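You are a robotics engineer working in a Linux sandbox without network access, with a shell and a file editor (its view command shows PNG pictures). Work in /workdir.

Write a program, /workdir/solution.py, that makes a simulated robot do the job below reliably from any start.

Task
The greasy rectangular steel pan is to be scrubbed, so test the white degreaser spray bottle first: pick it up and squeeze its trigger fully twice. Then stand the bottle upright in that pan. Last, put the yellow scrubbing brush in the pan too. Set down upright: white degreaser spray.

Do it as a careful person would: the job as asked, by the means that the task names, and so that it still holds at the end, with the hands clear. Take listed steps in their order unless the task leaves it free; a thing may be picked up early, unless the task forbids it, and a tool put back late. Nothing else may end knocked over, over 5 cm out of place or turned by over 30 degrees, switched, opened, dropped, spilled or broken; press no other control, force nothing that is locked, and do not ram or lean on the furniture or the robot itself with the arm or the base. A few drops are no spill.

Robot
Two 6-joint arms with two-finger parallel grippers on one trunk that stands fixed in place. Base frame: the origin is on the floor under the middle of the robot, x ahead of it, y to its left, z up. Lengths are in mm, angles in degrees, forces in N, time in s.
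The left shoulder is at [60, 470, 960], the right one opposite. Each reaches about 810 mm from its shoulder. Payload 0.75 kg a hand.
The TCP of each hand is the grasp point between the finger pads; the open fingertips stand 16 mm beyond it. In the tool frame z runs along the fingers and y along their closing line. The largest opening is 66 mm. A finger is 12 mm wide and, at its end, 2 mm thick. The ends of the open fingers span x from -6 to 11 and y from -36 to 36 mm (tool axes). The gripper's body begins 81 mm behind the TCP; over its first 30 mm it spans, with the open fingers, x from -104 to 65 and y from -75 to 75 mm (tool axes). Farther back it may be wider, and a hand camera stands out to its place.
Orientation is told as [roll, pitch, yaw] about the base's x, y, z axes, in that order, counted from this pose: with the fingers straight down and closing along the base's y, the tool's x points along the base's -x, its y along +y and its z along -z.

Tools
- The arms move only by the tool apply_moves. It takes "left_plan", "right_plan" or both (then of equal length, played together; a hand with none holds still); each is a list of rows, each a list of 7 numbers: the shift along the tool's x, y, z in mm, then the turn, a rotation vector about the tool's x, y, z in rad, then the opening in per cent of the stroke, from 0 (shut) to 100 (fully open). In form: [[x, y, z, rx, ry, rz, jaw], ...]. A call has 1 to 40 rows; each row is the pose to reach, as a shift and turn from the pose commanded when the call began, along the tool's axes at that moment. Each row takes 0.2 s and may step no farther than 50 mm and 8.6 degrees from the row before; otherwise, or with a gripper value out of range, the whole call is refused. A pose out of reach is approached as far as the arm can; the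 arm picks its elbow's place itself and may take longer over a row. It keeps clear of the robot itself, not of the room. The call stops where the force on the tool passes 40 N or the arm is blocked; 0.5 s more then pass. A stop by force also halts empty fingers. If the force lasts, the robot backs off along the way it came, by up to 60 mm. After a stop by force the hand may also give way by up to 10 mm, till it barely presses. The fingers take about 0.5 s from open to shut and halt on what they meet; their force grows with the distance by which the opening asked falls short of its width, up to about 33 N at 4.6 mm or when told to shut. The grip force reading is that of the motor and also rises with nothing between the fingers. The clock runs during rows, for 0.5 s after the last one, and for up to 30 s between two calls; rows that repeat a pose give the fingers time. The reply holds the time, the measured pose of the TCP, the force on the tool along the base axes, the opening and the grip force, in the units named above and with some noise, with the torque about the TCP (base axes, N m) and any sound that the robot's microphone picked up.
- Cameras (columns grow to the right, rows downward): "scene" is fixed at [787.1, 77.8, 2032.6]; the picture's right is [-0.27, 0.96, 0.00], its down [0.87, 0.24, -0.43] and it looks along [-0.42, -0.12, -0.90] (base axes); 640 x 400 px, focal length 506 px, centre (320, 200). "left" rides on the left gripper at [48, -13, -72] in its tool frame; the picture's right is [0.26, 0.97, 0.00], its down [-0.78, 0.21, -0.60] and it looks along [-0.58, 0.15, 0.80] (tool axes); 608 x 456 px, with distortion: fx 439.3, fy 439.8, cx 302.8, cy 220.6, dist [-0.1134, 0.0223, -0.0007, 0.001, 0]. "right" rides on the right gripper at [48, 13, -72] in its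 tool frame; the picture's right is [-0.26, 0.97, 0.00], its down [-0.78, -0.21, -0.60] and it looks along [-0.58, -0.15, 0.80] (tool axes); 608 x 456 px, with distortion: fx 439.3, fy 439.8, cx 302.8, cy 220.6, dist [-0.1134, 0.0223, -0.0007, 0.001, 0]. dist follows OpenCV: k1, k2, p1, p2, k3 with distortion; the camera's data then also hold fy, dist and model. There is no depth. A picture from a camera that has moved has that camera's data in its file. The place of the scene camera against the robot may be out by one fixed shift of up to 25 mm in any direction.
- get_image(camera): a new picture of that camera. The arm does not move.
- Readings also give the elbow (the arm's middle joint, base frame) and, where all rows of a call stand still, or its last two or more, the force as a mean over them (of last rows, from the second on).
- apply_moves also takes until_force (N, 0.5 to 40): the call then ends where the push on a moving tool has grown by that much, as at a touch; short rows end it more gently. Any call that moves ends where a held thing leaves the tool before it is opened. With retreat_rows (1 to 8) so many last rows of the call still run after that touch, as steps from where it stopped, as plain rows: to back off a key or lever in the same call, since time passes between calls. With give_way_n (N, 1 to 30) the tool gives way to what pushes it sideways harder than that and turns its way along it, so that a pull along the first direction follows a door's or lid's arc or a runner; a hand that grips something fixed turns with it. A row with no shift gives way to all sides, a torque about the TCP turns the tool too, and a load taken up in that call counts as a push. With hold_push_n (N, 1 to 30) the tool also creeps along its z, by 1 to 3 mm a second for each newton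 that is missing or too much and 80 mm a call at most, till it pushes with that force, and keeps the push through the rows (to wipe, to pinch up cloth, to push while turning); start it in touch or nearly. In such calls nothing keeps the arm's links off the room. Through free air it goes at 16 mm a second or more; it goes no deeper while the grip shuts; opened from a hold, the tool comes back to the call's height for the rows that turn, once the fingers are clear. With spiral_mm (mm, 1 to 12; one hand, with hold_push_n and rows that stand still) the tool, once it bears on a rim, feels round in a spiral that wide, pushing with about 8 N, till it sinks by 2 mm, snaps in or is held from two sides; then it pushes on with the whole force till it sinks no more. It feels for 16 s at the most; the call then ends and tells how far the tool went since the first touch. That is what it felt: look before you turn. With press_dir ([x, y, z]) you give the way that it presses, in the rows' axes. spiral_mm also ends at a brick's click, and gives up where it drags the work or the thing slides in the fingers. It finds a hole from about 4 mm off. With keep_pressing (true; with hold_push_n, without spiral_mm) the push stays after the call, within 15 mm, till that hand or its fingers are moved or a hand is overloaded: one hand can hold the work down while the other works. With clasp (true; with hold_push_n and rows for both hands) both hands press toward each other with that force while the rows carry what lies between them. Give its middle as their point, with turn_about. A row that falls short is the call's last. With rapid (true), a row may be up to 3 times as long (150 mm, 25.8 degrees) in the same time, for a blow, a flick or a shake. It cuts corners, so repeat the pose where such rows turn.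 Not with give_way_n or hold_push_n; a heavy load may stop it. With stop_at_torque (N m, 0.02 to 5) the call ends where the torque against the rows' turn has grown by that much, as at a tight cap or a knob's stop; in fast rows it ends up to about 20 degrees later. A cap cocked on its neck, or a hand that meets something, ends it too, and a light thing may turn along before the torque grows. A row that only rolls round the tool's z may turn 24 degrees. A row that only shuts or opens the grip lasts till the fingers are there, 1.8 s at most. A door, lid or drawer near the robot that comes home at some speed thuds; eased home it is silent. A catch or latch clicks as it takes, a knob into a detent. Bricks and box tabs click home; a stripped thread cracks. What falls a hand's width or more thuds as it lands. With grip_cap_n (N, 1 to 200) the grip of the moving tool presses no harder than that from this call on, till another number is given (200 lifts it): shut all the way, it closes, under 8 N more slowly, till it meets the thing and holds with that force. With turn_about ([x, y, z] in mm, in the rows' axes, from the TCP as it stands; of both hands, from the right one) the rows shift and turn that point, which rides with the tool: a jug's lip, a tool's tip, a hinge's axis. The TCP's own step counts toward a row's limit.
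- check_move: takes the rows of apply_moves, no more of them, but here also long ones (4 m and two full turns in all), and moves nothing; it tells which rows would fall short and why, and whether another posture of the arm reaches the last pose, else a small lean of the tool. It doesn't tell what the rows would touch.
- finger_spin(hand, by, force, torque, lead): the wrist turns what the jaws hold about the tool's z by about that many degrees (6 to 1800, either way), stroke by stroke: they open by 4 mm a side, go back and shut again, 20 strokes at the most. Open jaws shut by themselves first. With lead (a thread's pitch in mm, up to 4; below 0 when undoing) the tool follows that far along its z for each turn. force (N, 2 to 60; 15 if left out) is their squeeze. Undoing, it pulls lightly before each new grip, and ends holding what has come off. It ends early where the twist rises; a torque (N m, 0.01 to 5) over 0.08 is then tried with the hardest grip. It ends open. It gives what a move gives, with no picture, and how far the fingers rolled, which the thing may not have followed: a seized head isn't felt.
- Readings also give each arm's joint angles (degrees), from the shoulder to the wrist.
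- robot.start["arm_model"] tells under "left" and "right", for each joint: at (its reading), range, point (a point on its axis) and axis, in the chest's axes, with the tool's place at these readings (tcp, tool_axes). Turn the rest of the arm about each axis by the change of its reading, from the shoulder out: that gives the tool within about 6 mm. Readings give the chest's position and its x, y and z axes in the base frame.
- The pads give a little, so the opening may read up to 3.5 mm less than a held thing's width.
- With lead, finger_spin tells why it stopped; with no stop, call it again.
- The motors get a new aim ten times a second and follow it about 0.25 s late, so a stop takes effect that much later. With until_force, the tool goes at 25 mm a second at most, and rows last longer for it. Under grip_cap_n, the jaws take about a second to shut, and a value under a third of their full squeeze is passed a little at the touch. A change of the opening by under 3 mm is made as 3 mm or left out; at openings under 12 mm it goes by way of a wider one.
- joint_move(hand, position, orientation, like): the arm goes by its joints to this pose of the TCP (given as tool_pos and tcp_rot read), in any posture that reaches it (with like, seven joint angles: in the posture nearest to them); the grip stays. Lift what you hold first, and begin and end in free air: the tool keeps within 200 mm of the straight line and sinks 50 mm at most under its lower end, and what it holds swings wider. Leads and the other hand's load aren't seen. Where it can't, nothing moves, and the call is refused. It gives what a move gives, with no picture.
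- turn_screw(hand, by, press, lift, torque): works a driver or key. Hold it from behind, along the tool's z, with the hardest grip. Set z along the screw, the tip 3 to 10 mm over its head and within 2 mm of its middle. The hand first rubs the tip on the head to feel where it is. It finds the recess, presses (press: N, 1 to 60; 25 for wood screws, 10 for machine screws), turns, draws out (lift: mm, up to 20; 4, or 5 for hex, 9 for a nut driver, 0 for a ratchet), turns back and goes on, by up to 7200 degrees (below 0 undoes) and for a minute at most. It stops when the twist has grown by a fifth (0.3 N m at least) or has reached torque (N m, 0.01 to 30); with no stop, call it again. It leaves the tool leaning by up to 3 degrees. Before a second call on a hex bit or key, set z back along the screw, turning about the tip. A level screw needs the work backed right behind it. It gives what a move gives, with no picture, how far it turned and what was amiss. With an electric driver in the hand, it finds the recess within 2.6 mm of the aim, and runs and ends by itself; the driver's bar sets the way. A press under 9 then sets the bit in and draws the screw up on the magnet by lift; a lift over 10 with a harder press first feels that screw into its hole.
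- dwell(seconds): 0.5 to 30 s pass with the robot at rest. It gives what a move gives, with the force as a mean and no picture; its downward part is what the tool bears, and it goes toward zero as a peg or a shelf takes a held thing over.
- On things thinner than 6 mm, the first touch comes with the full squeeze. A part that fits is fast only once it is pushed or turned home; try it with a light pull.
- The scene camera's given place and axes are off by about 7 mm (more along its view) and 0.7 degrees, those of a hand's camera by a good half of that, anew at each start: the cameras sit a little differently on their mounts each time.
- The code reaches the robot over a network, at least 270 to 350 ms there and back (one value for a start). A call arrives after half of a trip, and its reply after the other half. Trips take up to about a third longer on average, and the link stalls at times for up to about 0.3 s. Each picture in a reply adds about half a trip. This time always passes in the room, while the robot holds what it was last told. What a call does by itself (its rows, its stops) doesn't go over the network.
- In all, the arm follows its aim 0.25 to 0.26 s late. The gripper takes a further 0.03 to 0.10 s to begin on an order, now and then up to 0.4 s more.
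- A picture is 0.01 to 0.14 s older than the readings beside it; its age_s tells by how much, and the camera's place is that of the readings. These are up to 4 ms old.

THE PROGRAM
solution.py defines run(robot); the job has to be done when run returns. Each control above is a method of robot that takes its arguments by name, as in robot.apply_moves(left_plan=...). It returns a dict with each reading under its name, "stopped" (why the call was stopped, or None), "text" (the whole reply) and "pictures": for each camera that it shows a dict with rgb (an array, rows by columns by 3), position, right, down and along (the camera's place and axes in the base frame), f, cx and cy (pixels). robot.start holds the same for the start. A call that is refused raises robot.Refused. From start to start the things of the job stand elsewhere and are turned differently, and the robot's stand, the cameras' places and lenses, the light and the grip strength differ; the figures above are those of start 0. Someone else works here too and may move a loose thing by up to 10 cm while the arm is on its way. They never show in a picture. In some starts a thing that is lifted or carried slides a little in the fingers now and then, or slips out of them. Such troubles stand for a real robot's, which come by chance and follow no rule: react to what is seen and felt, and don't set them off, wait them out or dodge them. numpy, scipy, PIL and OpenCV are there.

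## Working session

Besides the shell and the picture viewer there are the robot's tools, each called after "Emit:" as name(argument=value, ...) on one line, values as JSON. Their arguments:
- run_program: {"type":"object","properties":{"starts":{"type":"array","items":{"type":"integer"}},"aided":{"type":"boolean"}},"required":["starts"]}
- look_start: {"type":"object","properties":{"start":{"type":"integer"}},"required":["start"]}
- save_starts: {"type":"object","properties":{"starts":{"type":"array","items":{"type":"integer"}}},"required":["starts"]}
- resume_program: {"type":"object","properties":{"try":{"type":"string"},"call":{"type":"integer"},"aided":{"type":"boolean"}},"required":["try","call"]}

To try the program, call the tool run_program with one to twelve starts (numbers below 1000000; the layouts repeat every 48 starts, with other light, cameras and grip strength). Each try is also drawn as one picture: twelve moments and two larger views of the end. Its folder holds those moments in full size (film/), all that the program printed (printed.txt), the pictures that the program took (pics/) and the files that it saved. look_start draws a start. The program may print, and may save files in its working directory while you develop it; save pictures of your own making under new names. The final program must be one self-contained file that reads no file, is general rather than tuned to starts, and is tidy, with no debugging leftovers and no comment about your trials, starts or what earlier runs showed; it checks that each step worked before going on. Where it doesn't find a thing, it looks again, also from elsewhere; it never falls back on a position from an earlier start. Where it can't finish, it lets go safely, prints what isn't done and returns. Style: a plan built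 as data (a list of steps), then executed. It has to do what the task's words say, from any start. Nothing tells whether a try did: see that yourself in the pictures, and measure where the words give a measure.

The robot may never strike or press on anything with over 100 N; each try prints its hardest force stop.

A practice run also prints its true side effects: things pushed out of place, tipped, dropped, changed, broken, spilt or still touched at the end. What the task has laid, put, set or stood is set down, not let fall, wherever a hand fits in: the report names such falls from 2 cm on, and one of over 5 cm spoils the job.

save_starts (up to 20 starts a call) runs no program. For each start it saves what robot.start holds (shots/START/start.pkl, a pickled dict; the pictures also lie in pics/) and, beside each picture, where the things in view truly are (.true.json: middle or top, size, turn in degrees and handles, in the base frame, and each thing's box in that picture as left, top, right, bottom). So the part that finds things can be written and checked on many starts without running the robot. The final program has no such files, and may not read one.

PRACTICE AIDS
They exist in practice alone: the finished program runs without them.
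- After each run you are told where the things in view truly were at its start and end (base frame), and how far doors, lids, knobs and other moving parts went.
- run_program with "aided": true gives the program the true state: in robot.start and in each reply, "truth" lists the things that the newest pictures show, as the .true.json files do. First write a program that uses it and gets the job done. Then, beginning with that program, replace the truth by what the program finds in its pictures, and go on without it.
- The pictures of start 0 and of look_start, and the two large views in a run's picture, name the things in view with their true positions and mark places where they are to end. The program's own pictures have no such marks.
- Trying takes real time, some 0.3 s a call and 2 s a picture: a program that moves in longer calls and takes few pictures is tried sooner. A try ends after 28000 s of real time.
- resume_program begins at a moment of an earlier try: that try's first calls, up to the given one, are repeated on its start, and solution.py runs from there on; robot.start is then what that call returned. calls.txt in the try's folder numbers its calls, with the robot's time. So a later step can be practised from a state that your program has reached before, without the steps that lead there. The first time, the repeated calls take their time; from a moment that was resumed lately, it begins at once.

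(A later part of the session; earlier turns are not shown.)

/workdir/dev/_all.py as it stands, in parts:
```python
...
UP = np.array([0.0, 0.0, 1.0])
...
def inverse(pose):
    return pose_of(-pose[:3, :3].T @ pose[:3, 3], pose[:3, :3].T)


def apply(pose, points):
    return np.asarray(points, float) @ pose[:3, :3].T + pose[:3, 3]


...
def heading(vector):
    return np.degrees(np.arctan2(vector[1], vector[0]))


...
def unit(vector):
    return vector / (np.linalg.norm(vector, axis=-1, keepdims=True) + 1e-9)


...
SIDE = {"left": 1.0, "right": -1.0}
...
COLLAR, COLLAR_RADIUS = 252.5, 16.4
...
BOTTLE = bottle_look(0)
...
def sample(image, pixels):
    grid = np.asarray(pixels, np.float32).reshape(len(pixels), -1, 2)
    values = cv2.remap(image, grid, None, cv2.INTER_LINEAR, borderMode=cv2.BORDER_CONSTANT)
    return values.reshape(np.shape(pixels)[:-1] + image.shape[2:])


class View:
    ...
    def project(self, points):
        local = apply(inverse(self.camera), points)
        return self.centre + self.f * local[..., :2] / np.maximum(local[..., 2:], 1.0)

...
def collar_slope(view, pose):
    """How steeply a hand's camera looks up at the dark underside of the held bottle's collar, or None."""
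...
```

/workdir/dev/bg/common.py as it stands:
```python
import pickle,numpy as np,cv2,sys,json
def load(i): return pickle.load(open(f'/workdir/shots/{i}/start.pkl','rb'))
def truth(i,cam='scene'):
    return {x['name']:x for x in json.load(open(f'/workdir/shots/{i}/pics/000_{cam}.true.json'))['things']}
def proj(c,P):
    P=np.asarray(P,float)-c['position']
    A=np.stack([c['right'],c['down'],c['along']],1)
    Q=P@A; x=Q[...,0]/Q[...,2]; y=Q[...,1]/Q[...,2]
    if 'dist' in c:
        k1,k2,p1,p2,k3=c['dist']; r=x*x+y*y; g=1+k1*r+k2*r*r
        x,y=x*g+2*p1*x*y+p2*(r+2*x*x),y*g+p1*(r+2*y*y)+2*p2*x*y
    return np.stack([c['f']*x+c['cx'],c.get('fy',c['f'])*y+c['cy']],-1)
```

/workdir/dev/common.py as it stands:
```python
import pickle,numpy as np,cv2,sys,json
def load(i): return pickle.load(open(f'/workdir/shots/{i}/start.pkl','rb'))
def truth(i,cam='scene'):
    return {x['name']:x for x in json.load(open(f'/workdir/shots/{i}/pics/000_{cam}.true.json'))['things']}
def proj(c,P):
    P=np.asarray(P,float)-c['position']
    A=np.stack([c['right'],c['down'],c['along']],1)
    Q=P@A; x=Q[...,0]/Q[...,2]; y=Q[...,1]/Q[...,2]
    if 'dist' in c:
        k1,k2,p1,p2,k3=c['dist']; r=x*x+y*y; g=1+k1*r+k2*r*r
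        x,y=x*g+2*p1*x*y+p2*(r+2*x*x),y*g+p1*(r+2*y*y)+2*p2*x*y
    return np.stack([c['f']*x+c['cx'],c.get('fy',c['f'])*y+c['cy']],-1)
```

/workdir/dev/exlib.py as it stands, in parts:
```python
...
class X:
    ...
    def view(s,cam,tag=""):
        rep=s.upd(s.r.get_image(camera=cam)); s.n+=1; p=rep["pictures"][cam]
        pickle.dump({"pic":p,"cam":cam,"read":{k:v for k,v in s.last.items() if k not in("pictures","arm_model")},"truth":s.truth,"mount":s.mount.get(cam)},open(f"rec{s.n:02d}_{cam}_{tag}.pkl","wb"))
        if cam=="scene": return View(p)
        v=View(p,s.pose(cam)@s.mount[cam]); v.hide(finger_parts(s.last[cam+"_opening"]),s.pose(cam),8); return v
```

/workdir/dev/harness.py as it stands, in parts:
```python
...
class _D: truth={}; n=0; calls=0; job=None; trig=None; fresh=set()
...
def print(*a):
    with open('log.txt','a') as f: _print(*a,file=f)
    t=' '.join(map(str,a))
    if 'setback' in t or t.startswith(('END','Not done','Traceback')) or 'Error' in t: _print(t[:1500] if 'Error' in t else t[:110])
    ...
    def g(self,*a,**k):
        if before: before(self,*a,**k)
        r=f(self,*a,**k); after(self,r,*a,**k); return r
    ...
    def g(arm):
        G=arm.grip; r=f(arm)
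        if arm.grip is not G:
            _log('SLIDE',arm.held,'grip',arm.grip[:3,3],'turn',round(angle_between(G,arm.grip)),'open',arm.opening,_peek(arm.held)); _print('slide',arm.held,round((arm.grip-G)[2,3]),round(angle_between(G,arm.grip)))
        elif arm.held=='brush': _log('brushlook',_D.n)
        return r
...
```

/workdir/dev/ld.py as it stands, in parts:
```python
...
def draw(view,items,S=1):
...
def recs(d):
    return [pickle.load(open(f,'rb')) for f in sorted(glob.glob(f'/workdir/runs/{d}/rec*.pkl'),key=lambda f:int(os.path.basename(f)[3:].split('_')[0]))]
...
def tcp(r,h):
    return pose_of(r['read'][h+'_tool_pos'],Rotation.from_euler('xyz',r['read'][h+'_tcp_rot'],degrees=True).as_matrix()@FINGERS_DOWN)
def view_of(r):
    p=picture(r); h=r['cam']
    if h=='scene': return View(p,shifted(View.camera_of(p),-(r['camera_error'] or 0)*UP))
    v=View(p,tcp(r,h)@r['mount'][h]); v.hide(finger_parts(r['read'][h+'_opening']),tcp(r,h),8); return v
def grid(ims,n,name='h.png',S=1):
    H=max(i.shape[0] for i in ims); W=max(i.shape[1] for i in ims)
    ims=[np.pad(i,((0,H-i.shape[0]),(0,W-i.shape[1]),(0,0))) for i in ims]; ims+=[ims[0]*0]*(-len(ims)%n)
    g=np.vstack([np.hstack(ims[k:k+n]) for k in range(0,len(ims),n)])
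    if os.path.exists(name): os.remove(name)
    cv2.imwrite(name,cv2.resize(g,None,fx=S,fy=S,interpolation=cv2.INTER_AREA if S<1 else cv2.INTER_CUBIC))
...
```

Emit:
run_program(starts=[7014,7037,7028,6045,7010,7035,7020,7018], aided=true)

```text
start 7014: the program ran to its end; ended at 349 s after 176 calls; force stops 0; side effects: none; picture: runs/046_start7014/film.png
truly, at the start (base frame, mm): white degreaser spray middle [569.0, -347.0, 1010.0], turned 150.0 degrees; degreaser trigger middle [598.0, -364.0, 1120.0], turned to -0.0 degrees (shut 0.0, open 22.0); gastro pan top [470.0, -29.0, 859.0], turned 0.0 degrees; scrubbing brush middle [397.0, -257.0, 897.0], turned -31.0 degrees; steam pan middle [470.0, -29.0, 905.0], turned 0.0 degrees; sponge middle [700.0, 455.0, 871.0]
truly, at the end (base frame, mm): white degreaser spray middle [566.0, -21.0, 1014.0], turned -115.0 degrees; degreaser trigger middle [580.0, 10.0, 1124.0], turned to -0.0 degrees (shut 0.0, open 22.0); gastro pan top [470.0, -29.0, 859.0], turned 0.0 degrees; scrubbing brush middle [406.0, -33.0, 901.0], turned 106.0 degrees; steam pan middle [470.0, -29.0, 905.0], turned 0.0 degrees
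truly, parts that move: degreaser trigger turns from 0 (shut) to 22 (open) degrees: -0 at the start, -0 to 22 on the way, -0 at the end; sanitiser pump slides from 0 (shut) to 20 (open) mm: -0 at the start, -0 to -0 on the way, -0 at the end; utensil drawer slides from 0 (shut) to 400 (open) mm: 0 at the start, 0 to 0 on the way, 0 at the end; dish soap pump slides from 0 (shut) to 20 (open) mm: -0 at the start, -0 to -0 on the way, -0 at the end; towel drawer slides from 0 (shut) to 400 (open) mm: 0 at the start, 0 to 0 on the way, 0 at the end
END calls 176 pics 56 t 348.3 cpu 25

start 7037: the program ran to its end; ended at 382 s after 171 calls; force stops 0; side effects: none; picture: runs/046_start7037/film.png
truly, at the start (base frame, mm): white degreaser spray middle [602.0, -295.0, 1010.0], turned 168.0 degrees; degreaser trigger middle [635.0, -302.0, 1120.0], turned to -0.0 degrees (shut 0.0, open 22.0); gastro pan top [498.0, 54.0, 859.0], turned 93.0 degrees; scrubbing brush middle [422.0, -245.0, 897.0], turned -117.0 degrees; steam pan middle [498.0, 54.0, 905.0], turned 93.0 degrees
truly, at the end (base frame, mm): white degreaser spray middle [482.0, 156.0, 1014.0], turned -123.0 degrees; degreaser trigger middle [500.0, 184.0, 1124.0], turned to -0.0 degrees (shut 0.0, open 22.0); gastro pan top [498.0, 54.0, 859.0], turned 93.0 degrees; scrubbing brush middle [487.0, -7.0, 901.0], turned -147.0 degrees; steam pan middle [498.0, 54.0, 905.0], turned 93.0 degrees
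truly, parts that move: degreaser trigger turns from 0 (shut) to 22 (open) degrees: -0 at the start, -0 to 22 on the way, -0 at the end; utensil drawer slides from 0 (shut) to 400 (open) mm: 0 at the start, 0 to 0 on the way, 0 at the end; dish soap pump slides from 0 (shut) to 20 (open) mm: -0 at the start, -0 to -0 on the way, -0 at the end; sanitiser pump slides from 0 (shut) to 20 (open) mm: -0 at the start, -0 to -0 on the way, -0 at the end
END calls 171 pics 53 t 381.2 cpu 32

start 7028: the program ran to its end; ended at 301 s after 160 calls; force stops 0; side effects: none; picture: runs/046_start7028/film.png
truly, at the start (base frame, mm): white degreaser spray middle [650.0, -361.0, 1010.0], turned -127.0 degrees; degreaser trigger middle [670.0, -334.0, 1120.0], turned to -0.0 degrees (shut 0.0, open 22.0); gastro pan top [462.0, 90.0, 859.0], turned -3.0 degrees; scrubbing brush middle [466.0, -271.0, 897.0], turned -15.0 degrees; steam pan middle [462.0, 90.0, 905.0], turned -3.0 degrees; sponge middle [750.0, 455.0, 871.0]
truly, at the end (base frame, mm): white degreaser spray middle [546.0, 76.0, 1014.0], turned -75.0 degrees; degreaser trigger middle [537.0, 108.0, 1124.0], turned to -0.0 degrees (shut 0.0, open 22.0); gastro pan top [462.0, 90.0, 859.0], turned -3.0 degrees; scrubbing brush middle [395.0, 90.0, 901.0], turned 71.0 degrees; steam pan middle [462.0, 90.0, 905.0], turned -3.0 degrees
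truly, parts that move: degreaser trigger turns from 0 (shut) to 22 (open) degrees: -0 at the start, -0 to 22 on the way, -0 at the end; sanitiser pump slides from 0 (shut) to 20 (open) mm: -0 at the start, -0 to -0 on the way, -0 at the end; utensil drawer slides from 0 (shut) to 400 (open) mm: 0 at the start, 0 to 0 on the way, 0 at the end; dish soap pump slides from 0 (shut) to 20 (open) mm: -0 at the start, -0 to -0 on the way, -0 at the end
END calls 160 pics 55 t 300.7 cpu 27

start 6045: the program ran to its end; ended at 528 s after 251 calls; force stops 0; side effects: none; picture: runs/046_start6045/film.png
truly, at the start (base frame, mm): white degreaser spray middle [649.0, -172.0, 1010.0], turned 164.0 degrees; degreaser trigger middle [682.0, -181.0, 1120.0], turned to -0.0 degrees (shut 0.0, open 22.0); gastro pan top [470.0, 143.0, 859.0], turned 0.0 degrees; scrubbing brush middle [429.0, -117.0, 897.0], turned 126.0 degrees; steam pan middle [470.0, 143.0, 905.0], turned 0.0 degrees
truly, at the end (base frame, mm): white degreaser spray middle [385.0, 119.0, 1014.0], turned -157.0 degrees; degreaser trigger middle [416.0, 132.0, 1124.0], turned to -0.0 degrees (shut 0.0, open 22.0); gastro pan top [470.0, 143.0, 859.0], turned 0.0 degrees; scrubbing brush middle [558.0, 122.0, 901.0], turned -77.0 degrees; steam pan middle [470.0, 143.0, 905.0], turned 0.0 degrees
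truly, parts that move: degreaser trigger turns from 0 (shut) to 22 (open) degrees: -0 at the start, -0 to 22 on the way, -0 at the end; sanitiser pump slides from 0 (shut) to 20 (open) mm: -0 at the start, -0 to -0 on the way, -0 at the end; dish soap pump slides from 0 (shut) to 20 (open) mm: -0 at the start, -0 to -0 on the way, -0 at the end; utensil drawer slides from 0 (shut) to 400 (open) mm: 0 at the start, 0 to 0 on the way, 0 at the end
END calls 251 pics 79 t 527.8 cpu 47

start 7010: the program ran to its end; ended at 384 s after 200 calls; force stops 0; side effects: none; picture: runs/046_start7010/film.png
truly, at the start (base frame, mm): white degreaser spray middle [427.0, -38.0, 1010.0], turned -140.0 degrees; degreaser trigger middle [453.0, -16.0, 1120.0], turned to -0.0 degrees (shut 0.0, open 22.0); gastro pan top [404.0, 328.0, 859.0], turned -16.0 degrees; scrubbing brush middle [320.0, -192.0, 897.0], turned 176.0 degrees; steam pan middle [404.0, 328.0, 905.0], turned -16.0 degrees; baked-on ramekin middle [549.0, -450.0, 878.0], turned -90.0 degrees
truly, at the end (base frame, mm): white degreaser spray middle [490.0, 278.0, 1014.0], turned -161.0 degrees; gastro pan top [404.0, 328.0, 859.0], turned -16.0 degrees; scrubbing brush middle [352.0, 339.0, 901.0], turned -78.0 degrees; steam pan middle [404.0, 328.0, 905.0], turned -16.0 degrees
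truly, parts that move: degreaser trigger turns from 0 (shut) to 22 (open) degrees: -0 at the start, -0 to 22 on the way, -0 at the end; utensil drawer slides from 0 (shut) to 400 (open) mm: 0 at the start, 0 to 0 on the way, 0 at the end; dish soap pump slides from 0 (shut) to 20 (open) mm: -0 at the start, -0 to -0 on the way, -0 at the end; sanitiser pump slides from 0 (shut) to 20 (open) mm: -0 at the start, -0 to -0 on the way, -0 at the end
END calls 200 pics 62 t 383.3 cpu 37

start 7035: the program ran to its end; ended at 527 s after 239 calls; force stops 0; side effects: none; picture: runs/046_start7035/film.png
truly, at the start (base frame, mm): white degreaser spray middle [556.0, -312.0, 1010.0], turned -14.0 degrees; degreaser trigger middle [523.0, -304.0, 1120.0], turned to -0.0 degrees (shut 0.0, open 22.0); gastro pan top [419.0, 103.0, 859.0], turned 31.0 degrees; scrubbing brush middle [374.0, -196.0, 897.0], turned -15.0 degrees; steam pan middle [419.0, 103.0, 905.0], turned 31.0 degrees; sponge middle [700.0, 505.0, 871.0]
truly, at the end (base frame, mm): white degreaser spray middle [617.0, -204.0, 1010.0], turned -31.0 degrees; degreaser trigger middle [588.0, -186.0, 1120.0], turned to -0.0 degrees (shut 0.0, open 22.0); gastro pan top [419.0, 103.0, 859.0], turned 31.0 degrees; scrubbing brush middle [374.0, -196.0, 897.0], turned -15.0 degrees; steam pan middle [419.0, 103.0, 905.0], turned 31.0 degrees
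truly, parts that move: degreaser trigger turns from 0 (shut) to 22 (open) degrees: -0 at the start, -0 to 22 on the way, -0 at the end; utensil drawer slides from 0 (shut) to 400 (open) mm: 0 at the start, 0 to 0 on the way, 0 at the end; sanitiser pump slides from 0 (shut) to 20 (open) mm: -0 at the start, -0 to -0 on the way, -0 at the end; dish soap pump slides from 0 (shut) to 20 (open) mm: -0 at the start, -0 to -0 on the way, -0 at the end
slide bottle 32 0
  setback: a pose is out of the right arm's reach
  setback: a pose is out of the right arm's reach
  setback: a pose is out of the right arm's reach
  setback: a pose is out of the right arm's reach
  setback: a pose is out of the right arm's reach
  setback: a pose is out of the right arm's reach
  setback: a pose is out of the right arm's reach
  setback: a pose is out of the right arm's reach
  setback: a pose is out of the right arm's reach
Not done: stand the bottle upright in the pan; pick up the brush; put the brush in the pan; take the hands cle
END calls 239 pics 100 t 526.6 cpu 107

start 7020: the program ran to its end; ended at 316 s after 143 calls; force stops 0; side effects: none; picture: runs/046_start7020/film.png
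truly, at the start (base frame, mm): white degreaser spray middle [543.0, -191.0, 1010.0], turned -24.0 degrees; degreaser trigger middle [512.0, -177.0, 1120.0], turned to -0.0 degrees (shut 0.0, open 22.0); gastro pan top [435.0, 106.0, 859.0], turned -154.0 degrees; scrubbing brush middle [444.0, -433.0, 897.0], turned 159.0 degrees; steam pan middle [435.0, 106.0, 905.0], turned -154.0 degrees
truly, at the end (base frame, mm): white degreaser spray middle [488.0, 162.0, 1014.0], turned -15.0 degrees; degreaser trigger middle [455.0, 170.0, 1124.0], turned to -0.0 degrees (shut 0.0, open 22.0); gastro pan top [435.0, 106.0, 859.0], turned -154.0 degrees; scrubbing brush middle [444.0, -433.0, 897.0], turned 159.0 degrees; steam pan middle [435.0, 106.0, 905.0], turned -154.0 degrees
truly, parts that move: degreaser trigger turns from 0 (shut) to 22 (open) degrees: -0 at the start, -0 to 22 on the way, -0 at the end; utensil drawer slides from 0 (shut) to 400 (open) mm: 0 at the start, 0 to 0 on the way, 0 at the end; sanitiser pump slides from 0 (shut) to 20 (open) mm: -0 at the start, -0 to -0 on the way, -0 at the end
  setback: a pose is out of the right arm's reach
  setback: a pose is out of the right arm's reach
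  setback: a pose is out of the right arm's reach
  setback: there is no free place on the counter for the bottle
  setback: there is no free place on the counter for the bottle
  setback: there is no free place on the counter for the bottle
  setback: there is no free place on the counter for the bottle
  setback: there is no free place on the counter for the bottle
  setback: there is no free place on the counter for the bottle
  setback: there is no free place on the counter for the bottle
  setback: there is no free place on the counter for the bottle
  setback: there is no free place on the counter for the bottle
Not done: stand the bottle upright in the pan; pick up the brush; put the brush in the pan; take the hands cle
END calls 143 pics 63 t 315.7 cpu 51

start 7018: the program ran to its end; ended at 265 s after 119 calls; force stops 16, the hardest at 51 N; side effects: none; picture: runs/046_start7018/film.png
truly, at the start (base frame, mm): white degreaser spray middle [621.0, -172.0, 1010.0], turned 137.0 degrees; degreaser trigger middle [646.0, -194.0, 1120.0], turned to -0.0 degrees (shut 0.0, open 22.0); gastro pan top [484.0, 181.0, 859.0], turned -85.0 degrees; scrubbing brush middle [447.0, -236.0, 897.0], turned 105.0 degrees; steam pan middle [484.0, 181.0, 905.0], turned -85.0 degrees; baked-on ramekin middle [580.0, -572.0, 878.0], turned -90.0 degrees
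truly, at the end (base frame, mm): white degreaser spray middle [593.0, -110.0, 1010.0], turned 169.0 degrees; degreaser trigger middle [626.0, -116.0, 1120.0], turned to -0.0 degrees (shut 0.0, open 22.0); gastro pan top [484.0, 181.0, 859.0], turned -85.0 degrees; scrubbing brush middle [447.0, -236.0, 897.0], turned 105.0 degrees; steam pan middle [484.0, 181.0, 905.0], turned -85.0 degrees
truly, parts that move: degreaser trigger turns from 0 (shut) to 22 (open) degrees: -0 at the start, -0 to -0 on the way, -0 at the end; sanitiser pump slides from 0 (shut) to 20 (open) mm: -0 at the start, -0 to -0 on the way, -0 at the end; dish soap pump slides from 0 (shut) to 20 (open) mm: -0 at the start, -0 to -0 on the way, -0 at the end; utensil drawer slides from 0 (shut) to 400 (open) mm: 0 at the start, 0 to 0 on the way, 0 at the end
slide bottle 9 0
  setback: a move was stopped: stopped in row 26 (left hand): the force on the tool passed its limit at 40 N (
slide bottle -9 0
  setback: a move was stopped: stopped in row 25 (left hand): the force on the tool passed its limit at 42 N (
  setback: a move was stopped: stopped in row 15 (left hand): the force on the tool passed its limit at 40 N (
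  setback: a move was stopped: stopped in row 8 (right hand): the arm was blocked (hand on the other arm); the
  setback: a move was stopped: stopped (left hand): the force on the tool passed its limit at 51 N (the readin
  setback: a move was stopped: stopped in row 8 (right hand): the force on the tool passed its limit at 40 N (
  setback: a move was stopped: stopped (left hand): the force on the tool passed its limit at 47 N (the readin
  setback: a move was stopped: stopped in row 8 (right hand): the force on the tool passed its limit at 40 N (
  setback: a move was stopped: stopped (left hand): the force on the tool passed its limit at 40 N (the readin
  setback: a move was stopped: stopped in row 6 (right hand): the force on the tool passed its limit at 44 N (
  setback: a move was stopped: stopped (left hand): the force on the tool passed its limit at 42 N (the readin
  setback: a move was stopped: stopped in row 6 (right hand): the force on the tool passed its limit at 40 N (
  setback: a move was stopped: stopped (left hand): the force on the tool passed its limit at 40 N (the readin
  setback: a move was stopped: stopped in row 5 (right hand): the force on the tool passed its limit at 40 N (
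  setback: a move was stopped: stopped (left hand): the force on the tool passed its limit at 40 N (the readin
  setback: a move was stopped: stopped in row 9 (right hand): the force on the tool passed its limit at 46 N (
  setback: a move was stopped: stopped (left hand): the force on the tool passed its limit at 40 N (the readin
slide bottle 8 0
Not done: bring the free hand to the trigger; squeeze the trigger fully; squeeze the trigger fully again; stan
END calls 119 pics 38 t 264.8 cpu 43
```

```bash
cd /workdir && grep -v "heard: click\|survey" runs/046_start7018/log.txt | cut -c1-260 | head -60
```

```text
take the hands out of the view
find the pan, the bottle and the brush
pick up the bottle
   [7 t10] pick right bottle bearing 80 dip -8
   [12 t21] #3 r bottle sc 0.74 seen 0.39 col 1.00 d [-12.7 -22.6  -3.2] dyaw -1 tilt 3.8 tcp [ -28.2 -103.8  212.2]
   [14 t25] #4 r bottle sc 0.67 seen 0.40 col 1.00 d [ 1.2  1.8 -1.7] dyaw -2 tilt 3.6 tcp [ -20.3 -129.8  206.2]
   [16 t29] #5 r bottle sc 0.65 seen 0.44 col 1.00 d [-2.  -0.9  0.2] dyaw 1 tilt 3.7 tcp [-12.6 -73.7 212. ]
   [18 t33] #6 r bottle sc 0.76 seen 0.61 col 1.00 d [-0.5  0.7  0.2] dyaw 0 tilt 3.6 tcp [ -7.4 -40.5 209.5]
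   [20 t37] #7 r bottle sc 0.77 seen 0.40 col 1.00 d [-0.2  0.2  0.2] dyaw -0 tilt 3.9 tcp [  1.6   3.3 209.6]
   [26 t46] SLIDE bottle grip [  0.8   4.4 219.2] turn 0 open 27.8 true [ 623.9 -168.   862. ] yaw -38 tilt 1
   [28 t49] picked right bottle open 27.8 grip [  0.8   4.4 219.2] bias [-14.1 -20.8  -4.3] true [ 626.9 -166.   872. ] yaw -38 tilt 1
bring the free hand to the trigger
   [31 t63] carried to [328.8 -99.5 911.7] yaw 30 err 1.1 open 28.1 q [ 29.  12. 105. -80. -86.  59.]
   [36 t69] #14 l bottle sc 0.79 seen 0.33 col 1.00 d [  2.6 -26.4 -51.4] dyaw 8 tilt 3.8 tcp [136.2 101.6 317.1]
   [38 t72] #15 l bottle sc 0.76 seen 0.45 col 1.00 d [-5.7 -2.4  1.5] dyaw 7 tilt 3.6 tcp [118.9  80.8 266.8]
   [40 t76] #16 l bottle sc 0.74 seen 0.41 col 1.00 d [-0.3  2.   3.8] dyaw -0 tilt 3.9 tcp [101.6  94.4 264.8]
   [42 t79] #17 l bottle sc 0.76 seen 0.47 col 1.00 d [-0.4  0.2  4.6] dyaw 0 tilt 4.2 tcp [ 71.2  62.4 272.4]
   [44 t83] #18 l bottle sc 0.68 seen 0.51 col 1.00 d [-0.8 -0.5  1.9] dyaw 0 tilt 4.4 tcp [ 50.7  37.5 267.3]
   [46 t86] #19 l bottle sc 0.68 seen 0.55 col 1.00 d [-1.5 -0.3  2.1] dyaw 0 tilt 4.3 tcp [ 32.3  16.5 259.5]
squeeze the trigger fully
   [48 t86] #21 l bottle sc 0.68 seen 0.55 col 1.00 d [-0.1  0.2 -0.2] dyaw -0 tilt 4.3 tcp [ 32.3  16.3 259.7]
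   [50 t91] #22 l bottle sc 0.65 seen 0.50 col 1.00 d [ 4.1 -5.7  1.8] dyaw -0 tilt 4.6 tcp [ 26.1   5.8 255.5]
   [52 t101] TEXT apply_moves ['stopped in row 26 (left hand): the force on the tool passed its limit at 40 N (the readings are from after the stop); the commanded pose is now the measured one']
  setback: a move was stopped: stopped in row 26 (left hand): the force on the tool passed its limit at 40 N (the readings are from after the stop); the commanded pose is now the measured one
bring the free hand to the trigger
   [62 t130] SLIDE bottle grip [  1.9  11.6 209.8] turn 0 open 26.7 true [331.8 -85.9 871. ] yaw 37 tilt 5
   [62 t130] carried to [332.3 -56.4 920.4] yaw 20 err 0.8 open 26.7 q [ 37.  11. 106. -71. -70.  55.]
   [67 t136] #27 l bottle sc 0.71 seen 0.34 col 0.99 d [  0.3  -3.  -19.7] dyaw 19 tilt 4.5 tcp [133.7  56.2 291.2]
   [69 t139] #28 l bottle sc 0.70 seen 0.35 col 1.00 d [-0.9  0.3  0.2] dyaw 19 tilt 4.4 tcp [128.7  54.2 275.3]
   [71 t144] #29 l bottle sc 0.70 seen 0.40 col 1.00 d [-3.7  2.9  1.5] dyaw -1 tilt 3.9 tcp [102.6  94.5 265.2]
   [73 t148] #30 l bottle sc 0.69 seen 0.53 col 1.00 d [0.8 0.8 3.4] dyaw 0 tilt 4.2 tcp [ 69.2  62.  273.7]
   [75 t151] #31 l bottle sc 0.66 seen 0.51 col 1.00 d [-0.5 -0.4  1.8] dyaw 0 tilt 4.4 tcp [ 50.   37.3 268.1]
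   [77 t155] #32 l bottle sc 0.69 seen 0.55 col 1.00 d [-1.3  0.1  0.9] dyaw 0 tilt 4.5 tcp [ 38.   15.4 261.6]
squeeze the trigger fully
   [79 t155] #34 l bottle sc 0.68 seen 0.54 col 1.00 d [ 0.   0.6 -0.1] dyaw 0 tilt 4.4 tcp [ 37.6  14.8 261.7]
   [81 t159] #35 l bottle sc 0.63 seen 0.51 col 1.00 d [ 7.9 -8.5 -0.8] dyaw -1 tilt 4.9 tcp [ 35.6   9.4 261.5]
   [82 t159] TEXT apply_moves ['stopped in row 25 (left hand): the force on the tool passed its limit at 42 N (the readings are from after the stop) (hand on the other arm); the commanded pose']
  setback: a move was stopped: stopped in row 25 (left hand): the force on the tool passed its limit at 42 N (the readings are from after the stop) (hand on the other arm); the commanded pose is now the measured one
   [83 t166] TEXT apply_moves ['stopped in row 15 (left hand): the force on the tool passed its limit at 40 N (the readings are from after the stop) (hand on the other arm); the commanded pose']
  setback: a move was stopped: stopped in row 15 (left hand): the force on the tool passed its limit at 40 N (the readings are from after the stop) (hand on the other arm); the commanded pose is now the measured one
bring the free hand to the trigger
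   [84 t170] TEXT apply_moves ['stopped in row 8 (right hand): the arm was blocked (hand on the other arm); the commanded pose is now the measured one']
  setback: a move was stopped: stopped in row 8 (right hand): the arm was blocked (hand on the other arm); the commanded pose is now the measured one
   [85 t175] TEXT joint_move ['stopped (left hand): the force on the tool passed its limit at 51 N (the readings are from after the stop) (hand on the other arm); the commanded pose is now th']
  setback: a move was stopped: stopped (left hand): the force on the tool passed its limit at 51 N (the readings are from after the stop) (hand on the other arm); the commanded pose is now the measured one
bring the free hand to the trigger
   [85 t176] route right 2 legs
   [86 t176] TEXT apply_moves ['stopped in row 8 (right hand): the force on the tool passed its limit at 40 N (the readings are from after the stop) (hand on the other arm); the commanded pose']
  setback: a move was stopped: stopped in row 8 (right hand): the force on the tool passed its limit at 40 N (the readings are from after the stop) (hand on the other arm); the commanded pose is now the measured one
   [87 t182] TEXT joint_move ['stopped (left hand): the force on the tool passed its limit at 47 N (the readings are from after the stop) (hand on the other arm); the commanded pose is now th']
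  setback: a move was stopped: stopped (left hand): the force on the tool passed its limit at 47 N (the readings are from after the stop) (hand on the other arm); the commanded pose is now the measured one
bring the free hand to the trigger
   [88 t183] TEXT apply_moves ['stopped in row 8 (right hand): the force on the tool passed its limit at 40 N (the readings are from after the stop) (hand on the other arm); the commanded pose']
  setback: a move was stopped: stopped in row 8 (right hand): the force on the tool passed its limit at 40 N (the readings are from after the stop) (hand on the other arm); the commanded pose is now the measured one
   [89 t188] TEXT joint_move ['stopped (left hand): the force on the tool passed its limit at 40 N (the readings are from after the stop) (hand on the other arm); the commanded pose is now th']
  setback: a move was stopped: stopped (left hand): the force on the tool passed its limit at 40 N (the readings are from after the stop) (hand on the other arm); the commanded pose is now the measured one
bring the free hand to the trigger
   [90 t190] TEXT apply_moves ['stopped in row 6 (right hand): the force on the tool passed its limit at 44 N (the readings are from after the stop) (hand on the other arm); the commanded pose']
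  setback: a move was stopped: stopped in row 6 (right hand): the force on the tool passed its limit at 44 N (the readings are from after the stop) (hand on the other arm); the commanded pose is now the measured one
   [91 t195] TEXT joint_move ['stopped (left hand): the force on the tool passed its limit at 42 N (the readings are from after the stop) (hand on the other arm); the commanded pose is now th']
```

View /workdir/runs/046_start7018/film.png

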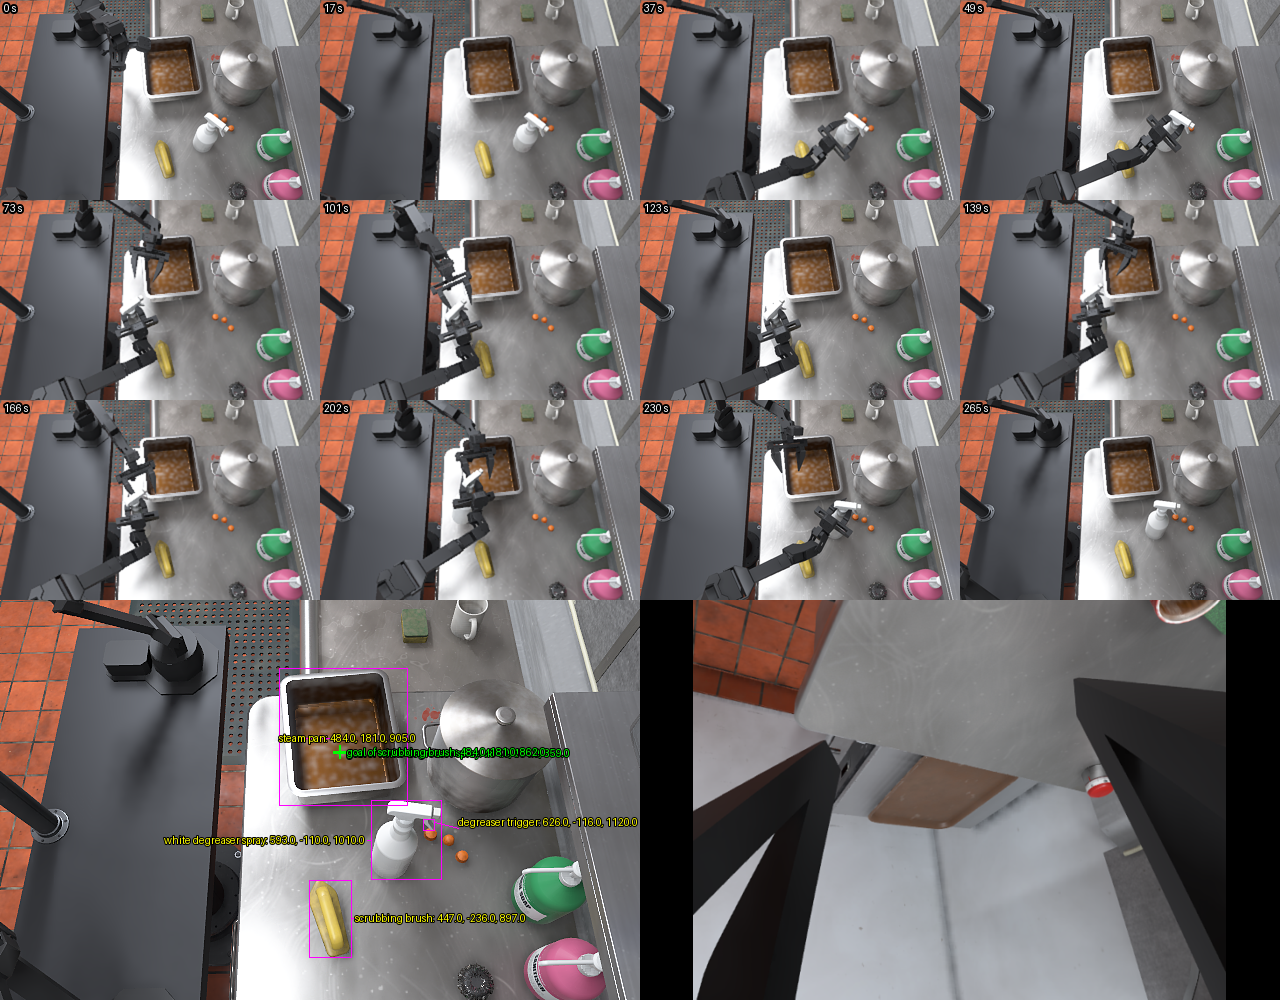

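```bash
cd /workdir/dev && ls ../runs/046_start7018/rec*right* | head -12 && cat > t_sl.py <<'EOF'
from ld import *
import sys
np.set_printoptions(suppress=True,precision=1,linewidth=200)
R=recs('046_start7018'); ims=[]
for k,r in enumerate(R[:26],1):
    if r['cam']=='right' and r['held']['right'][0]:
        v=view_of(r); g=r['held']['right'][1]
        if not ims: fresh=g
        P=tcp(r,'right')@inverse(fresh)
        s=collar_slope(v,P); print(k,r['call'],s,r['read']['right_opening'],g[:3,3])
        ims.append(draw(v,[(BOTTLE.parts,P)]))
    if k in (14,19,22): ims.append(draw(view_of(r),[]))
grid(ims[:6],3,S=0.75)
EOF
python t_sl.py; grep -h -A1 "carried to" /workdir/runs/04[0-6]*/log.txt | grep "bottle sc" | sed 's/.* d \[//; s/\].*//' | awk '{print $3}' | sort -n | tr '\n' ' '
```

```text
../runs/046_start7018/rec03_right.pkl
../runs/046_start7018/rec04_right.pkl
../runs/046_start7018/rec05_right.pkl
../runs/046_start7018/rec06_right.pkl
../runs/046_start7018/rec07_right.pkl
../runs/046_start7018/rec08_right.pkl
../runs/046_start7018/rec09_right.pkl
../runs/046_start7018/rec12_right.pkl
../runs/046_start7018/rec13_right.pkl
../runs/046_start7018/rec20_right.pkl
../runs/046_start7018/rec24_right.pkl
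../runs/046_start7018/rec26_right.pkl
8 23 2.0258838260460137 32.2 [  0.8   4.4 209.8]
9 25 1.8324964171154527 27.8 [  0.8   4.4 209.8]
12 31 1.7887364110175967 28.1 [  0.8   4.4 219.2]
13 32 1.7963688504207391 28.1 [  0.8   4.4 219.2]
20 47 1.7887364110175903 28.1 [  0.8   4.4 219.2]
24 61 2.391594105021438 26.7 [  0.8   4.4 219.2]
26 63 2.446665050925502 26.7 [  1.9  11.6 209.8]
-51.4 -26.9 -22.8 -22.7 -22.3 -19.7 -19.7 -19.7 -18.4 -18.3 -16.6 -16.4 -16.1 -11.5 -11.4 -10.7 -8.9 -7.5 -6.1 -5.9 -5.7 -5.3 -5.2 -5.1 -4.5 -4.4 -3.9 -3.8 -3.3 -3.2 -3.1 -2.6 -2. -1.9 -1.6 -1.2 -1.1 -1. -0.8 0.7 1. 1.4 1.4 1.9 2.4 2.5 3. 3.2 3.2 3.3 3.3 3.4 3.5 3.7 3.7 3.8 5.3 5.5 5.5 6. 6.6 6.6 6.7 6.9 7.3 7.6 7.6 8.7 8.7 9.9 13.4 13.9 14. 14.4 16.8 17.2 17.3 23. 34.6 
```

View /workdir/dev/h.png

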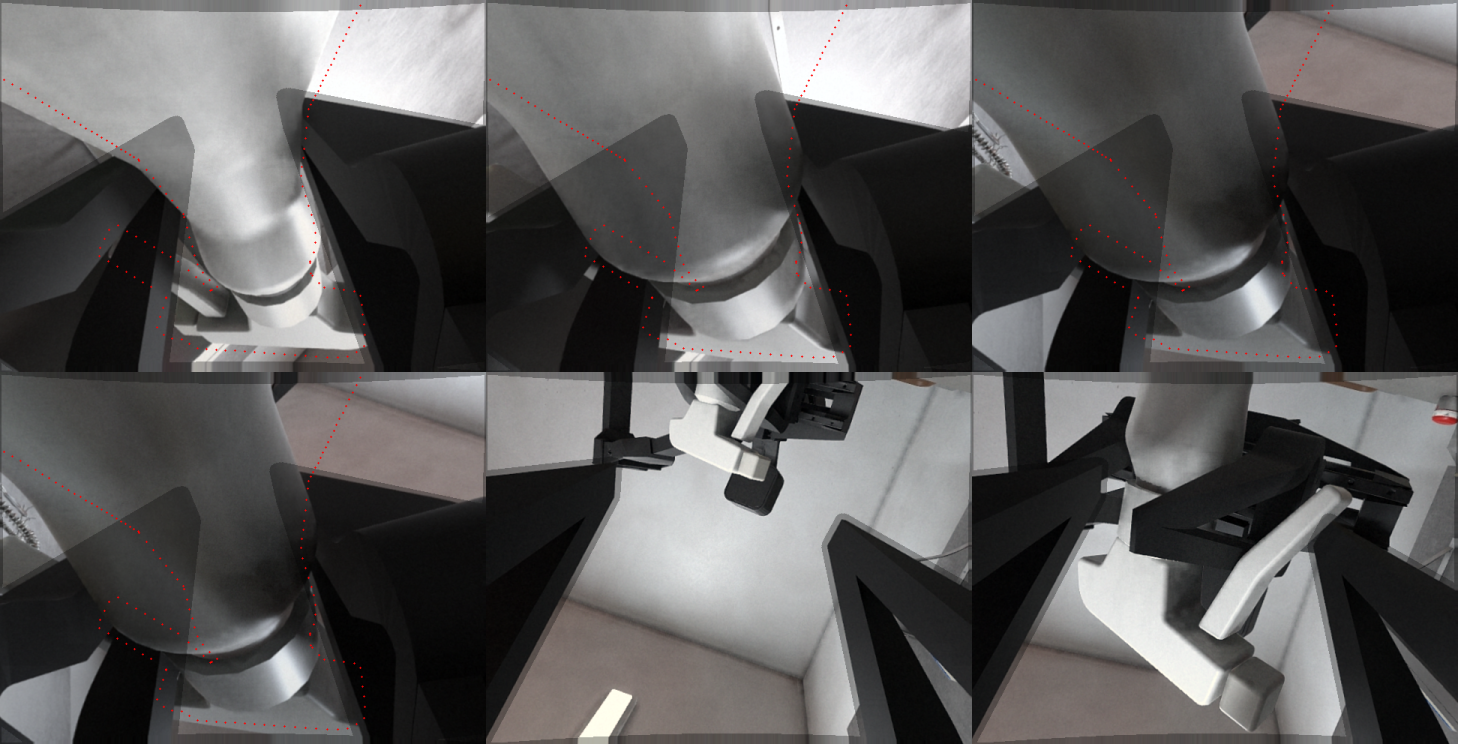

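```bash
cd /workdir/dev && cat > mkcollar.py <<'EOF'
from ld import *
S=[]
for f in sorted(glob.glob('/workdir/runs/04[0-9]*/log.txt')+glob.glob('/workdir/runs/036*/log.txt')):
    d=f.split('/')[-2]; fresh={}; seq=0
    R=recs(d)
    for k,r in enumerate(R,1):
        for h in SIDE:
            if r['held'][h][0]!='bottle': fresh.pop(h,None)
        h=r['cam']
        if h!='scene' and r['held'][h][0]=='bottle':
            first=h not in fresh; g=fresh.setdefault(h,r['held'][h][1]); seq+=first
            S.append((d,k,h,seq,first,g,{**r,'truth':None}))
pickle.dump(S,open('collar.pkl','wb')); print(len(S))
EOF
python mkcollar.py; cat > t_col.py <<'EOF'
from ld import *
np.set_printoptions(suppress=True,precision=0,linewidth=200)
def collar(view, pose):
    camera = apply(inverse(pose), view.camera[:3, 3])
    toward = unit(camera * (1, 1, 0))
    angles = np.radians(heading(toward) + np.arange(-72, 73, 8))
    raw = np.array(list(itertools.product(np.arange(-15.0, 29), range(-4, 5, 2), np.arange(-50.0, 10))))
    shifts = raw @ np.array([toward, np.cross(UP, toward), UP])
    grey = np.log(cv2.GaussianBlur(view.rgb.mean(2), (0, 0), 1.2) + 10)
    def shade(radius, z):
        arc = np.stack([radius * np.cos(angles), radius * np.sin(angles), np.full(len(angles), z)], axis=1)
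        return sample(grey, view.project(apply(pose, arc + shifts[:, None])))
    underside, side = shade(COLLAR_RADIUS - 0.8, COLLAR), shade(COLLAR_RADIUS, COLLAR + 1.5)
    neck = np.maximum(shade(COLLAR_RADIUS, COLLAR - 7), shade(COLLAR_RADIUS, COLLAR - 10))
    worth = np.tanh((side - underside) / 0.4).mean(1) + np.tanh((neck - underside)[:, 6:-6] / 0.4).mean(1)
    return raw[worth.argmax()],worth.max(),camera
if __name__=='__main__':
  last=None
  for d,k,h,seq,first,g,r in pickle.load(open('collar.pkl','rb')):
    if d[:3] not in ('036','042','043','044') and d!='046_start7018': continue
    v=view_of(r); s,w,cam=collar(v,tcp(r,h)@inverse(g))
    if first: print(f'\n{d[:3]}_{d[9:]}{h[0]}',end=' ')
    print(f"({s[0]:.0f},{s[2]:.0f}{'?' if w<1.1 else ''})",end='',flush=True)
EOF
python t_col.py
```

```text
964

036_2016r (3,-9)(3,-9)(-3,5)(-3,5)(-3,5)(2,-6)(2,-6)(-1,1)(-1,1)
036_2024r (-1,3)(-2,5)(-3,7)(-3,7)(-3,7)(-3,8)(-1,7)(-2,9)(-2,9)
036_2027r (0,1)(0,1)(-3,8)(-3,8)(-3,8)(-2,4)(-1,2)(0,0)(0,0)
036_2028r (-2,0)(6,-8)(7,-10)(7,-11)(7,-10)(-1,9)(-1,9)(-1,9)(-1,9)(-1,9)(-1,9)(-1,9)(-1,9)(-1,9)(0,8)(0,8)(12,-16)(12,-15)(0,8)(0,8)(0,8)(13,-17)(14,-19)(14,-19)(14,-19)(13,-17)(0,9)(0,9)(0,9)(0,9)(16,-21)(16,-21)(16,-21)(16,-21)(22,-30)(22,-30)(22,-30)(22,-30)
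036_2029r (-4,5)(-5,7)(-3,4)
036_2031r (-4,6)(4,-32)(5,-30)
036_2031l (-1,1)(-1,1)(-1,1)(-1,1)(-1,1)(-3,5)(-3,4)(-3,4)(-3,4)
036_2034r (2,-1)(5,-49)(4,-48)
036_2034r (-1,3)(1,-2)(0,1)(0,1)(0,1)(0,4)(3,-2)(5,-5)(5,-5)
036_2035r (-1,5)(-1,5)(0,3)(1,0)(-1,5)(-2,5)(-2,4)(-2,4)(-2,4)(-2,4)(-2,4)(-2,4)(-3,6)(-2,4)(-3,6)(-4,9)
036_2039r (-2,3)(-2,3)(-2,3)(-2,3)(-2,3)(-2,3)(-5,4)(-5,5)(-5,5)
036_2044r (1,-1)(1,-1)(2,-3)(2,-3)(2,-3)(2,-3)(-1,0)(-1,1)(-1,1)
036_2052r (-2,2)(-2,2)
036_2059r (4,-9)(4,-9)(5,-4)(5,-4)(5,-4)(6,-3)(13,-24)(6,-2)(6,-2)
042_4059r (-3,7)(-3,8)(-3,8)(-3,8)(-3,8)(-3,9)(5,2)(5,2)(5,2)
042_4069r (-1,2)(-1,3)(0,1)
042_4069l (-4,7)(7,-30)(6,-27)
042_4069l (-4,7)(12,-44)(10,-41)
042_4069l (-2,3)(-3,6)(0,-2)(0,-2)(0,-2)(-1,0)(0,-3)(-1,-1)(-1,-1)
042_4070r (-2,8)(-2,8)(-2,8)(-2,8)(-2,8)(-2,7)(-2,7)(-2,7)(-2,7)
042_4071r (-4,7)(-4,8)(-4,7)(-4,7)(-4,8)(-4,7)(-4,8)(-4,8)(-4,8)
042_4074r (2,-4)(2,-4)(1,-1)(2,-4)(2,-4)(2,-3)(3,-5)(3,-5)(3,-5)
042_4076r (-1,0)(-1,0)(-1,0)
042_4076r (0,-3)(0,-3)(-1,-2)(-1,-2)(0,-3)(-3,1)(-6,4)(-6,4)(-6,4)
042_4079r (3,-9)(4,-11)(-2,6)(-3,9)(-3,9)(-3,7)(-4,7)(-4,7)(-4,8)
042_5041r (1,-1)(0,2)(0,2)(0,2)(0,2)(0,4)(0,6)(-1,8)(-1,8)
042_5046r (2,-4)(2,-4)(1,-1)(0,1)(1,-1)(-1,8)(-1,7)(3,-3)(4,-5)
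042_5052r (-1,0)(0,-2)(0,-2)(1,-4)(1,-3)(4,-8)(4,-7)(5,-9)(5,-9)
042_5059r (-1,3)(5,-5)(4,-2)
042_5059l (-1,5)(0,3)(3,-2)(3,-2)(3,-2)(2,0)(2,0)(3,-3)(3,-3)
042_5066r (0,-2)(0,-1)(2,-6)
042_5066r (-2,4)(-2,4)(1,8)(1,8)(1,8)(1,8)(1,8)(8,-9)(8,-9)
043_5052r (1,1)(2,-1)(2,-1)(2,-1)(2,-1)(1,3)(2,2)(2,2)(2,2)
043_6001r (3,-7)(2,-4)(2,-4)(2,-4)(1,-2)(2,-4)(3,-6)(0,1)(0,1)
043_6006r (1,-1)(2,-3)(0,2)(0,2)(0,2)(0,3)(0,2)(1,0)(1,0)
043_6013r (-3,3)(-4,5)(-6,9)
043_6013r (-5,6)(-6,8)(-3,3)(-3,3)(-3,3)(-2,2)(-2,3)(-2,3)(-2,3)
043_6018r (2,-1)(3,-3)(1,2)(1,2)(1,2)(-5,9)(-5,8)(10,-14)(10,-14)
043_6023r (-4,8)(-4,8)(-4,8)(-4,8)(-4,8)(-3,4)(-5,7)(-4,8)(-4,8)
043_6027r (4,-4)(4,-3)(4,-3)
043_6027r (-3,7)(-3,7)(23,-24)(23,-24)(23,-24)(24,-26)(24,-26)(24,-26)(24,-26)
043_6032r (0,4)(0,4)(5,-10)
043_6032l (2,-3)(2,-3)(2,-3)(2,-3)(2,-3)(-1,3)(0,2)(1,0)(1,0)
043_6036r (1,-4)(-1,1)(4,-7)(4,-7)(4,-7)(2,-4)(-2,3)(-1,1)(-1,1)
043_6040r (0,-1)(0,-1)(-3,6)(-3,6)(0,-1)(-1,1)(-1,0)(-3,5)(-3,5)
043_6043r (11,-25)(11,-24)(11,-24)(11,-24)(6,-12)(7,-9)(7,-9)(13,-17)(13,-17)(13,-17)(13,-17)
043_6045r (-1,0)(-1,0)(-1,0)
043_6045r (14,-35)(-3,5)(3,-6)
043_6045l (1,-1)(1,-1)(3,-5)(3,-5)(3,-5)(3,-4)(4,-6)(14,-21)(13,-18)(20,-36)(18,-27)(18,-27)
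044_6043r (11,-25)(10,-22)(7,-6)(7,-6)(7,-6)(8,-5)(8,-5)(14,-17)(14,-17)
044_6045r (-1,1)(-1,1)(-1,1)
044_6045r (-1,-1)(-2,1)(-1,-1)(-1,-1)(-2,1)(-4,1)(-4,0)(-5,3)(-4,1)
044_7001l (2,-3)(2,-3)(3,-6)(3,-6)(2,-3)(1,0)(-1,1)(1,-3)(1,-3)
044_7005r (-1,-1)(7,-34)(7,-34)
044_7005r (1,-9)(1,-8)(-7,8)(-7,8)(0,-6)(0,-6)(0,-6)(0,-7)(0,-6)
044_7010l (-3,7)(-3,7)(-2,5)(-2,5)(-3,7)(-4,9)(-2,5)(-3,7)(-3,7)
044_7014r (6,-11)(6,-11)(-2,7)(-2,7)(-2,7)(-2,8)(0,1)(1,-1)(1,-1)
044_7019r (-1,5)(-1,5)(-2,8)(-2,8)(-2,8)(-3,9)(-3,9)(-3,9)(-3,9)
044_7023r (-5,8)(-5,8)(-5,8)(-5,8)(-5,8)(-5,8)(-6,9)(-6,9)(-6,9)
044_7028r (-2,6)(-8,-46)(-4,-50)
044_7028r (2,1)(2,1)(6,-7)(6,-7)(6,-7)(5,-4)(5,-4)(4,-1)(5,-4)
044_7033r (5,-12)(-2,8)(-2,9)(-2,9)(-2,9)(4,-7)(-3,9)(-3,9)(-3,9)
044_7037r (1,-3)(2,-5)(-4,9)(-4,9)(-4,9)(-3,7)(-4,9)(-3,7)(-3,7)
044_7042r (2,-2)(2,-2)(13,-12)(13,-12)(14,-15)(13,-11)(12,-7)(12,-7)(12,-7)
046_7018r (-5,9)(20,-47)(21,-50)(20,-48)(21,-50)(11,-10)(20,-30)(20,-31)(16,-39)
```

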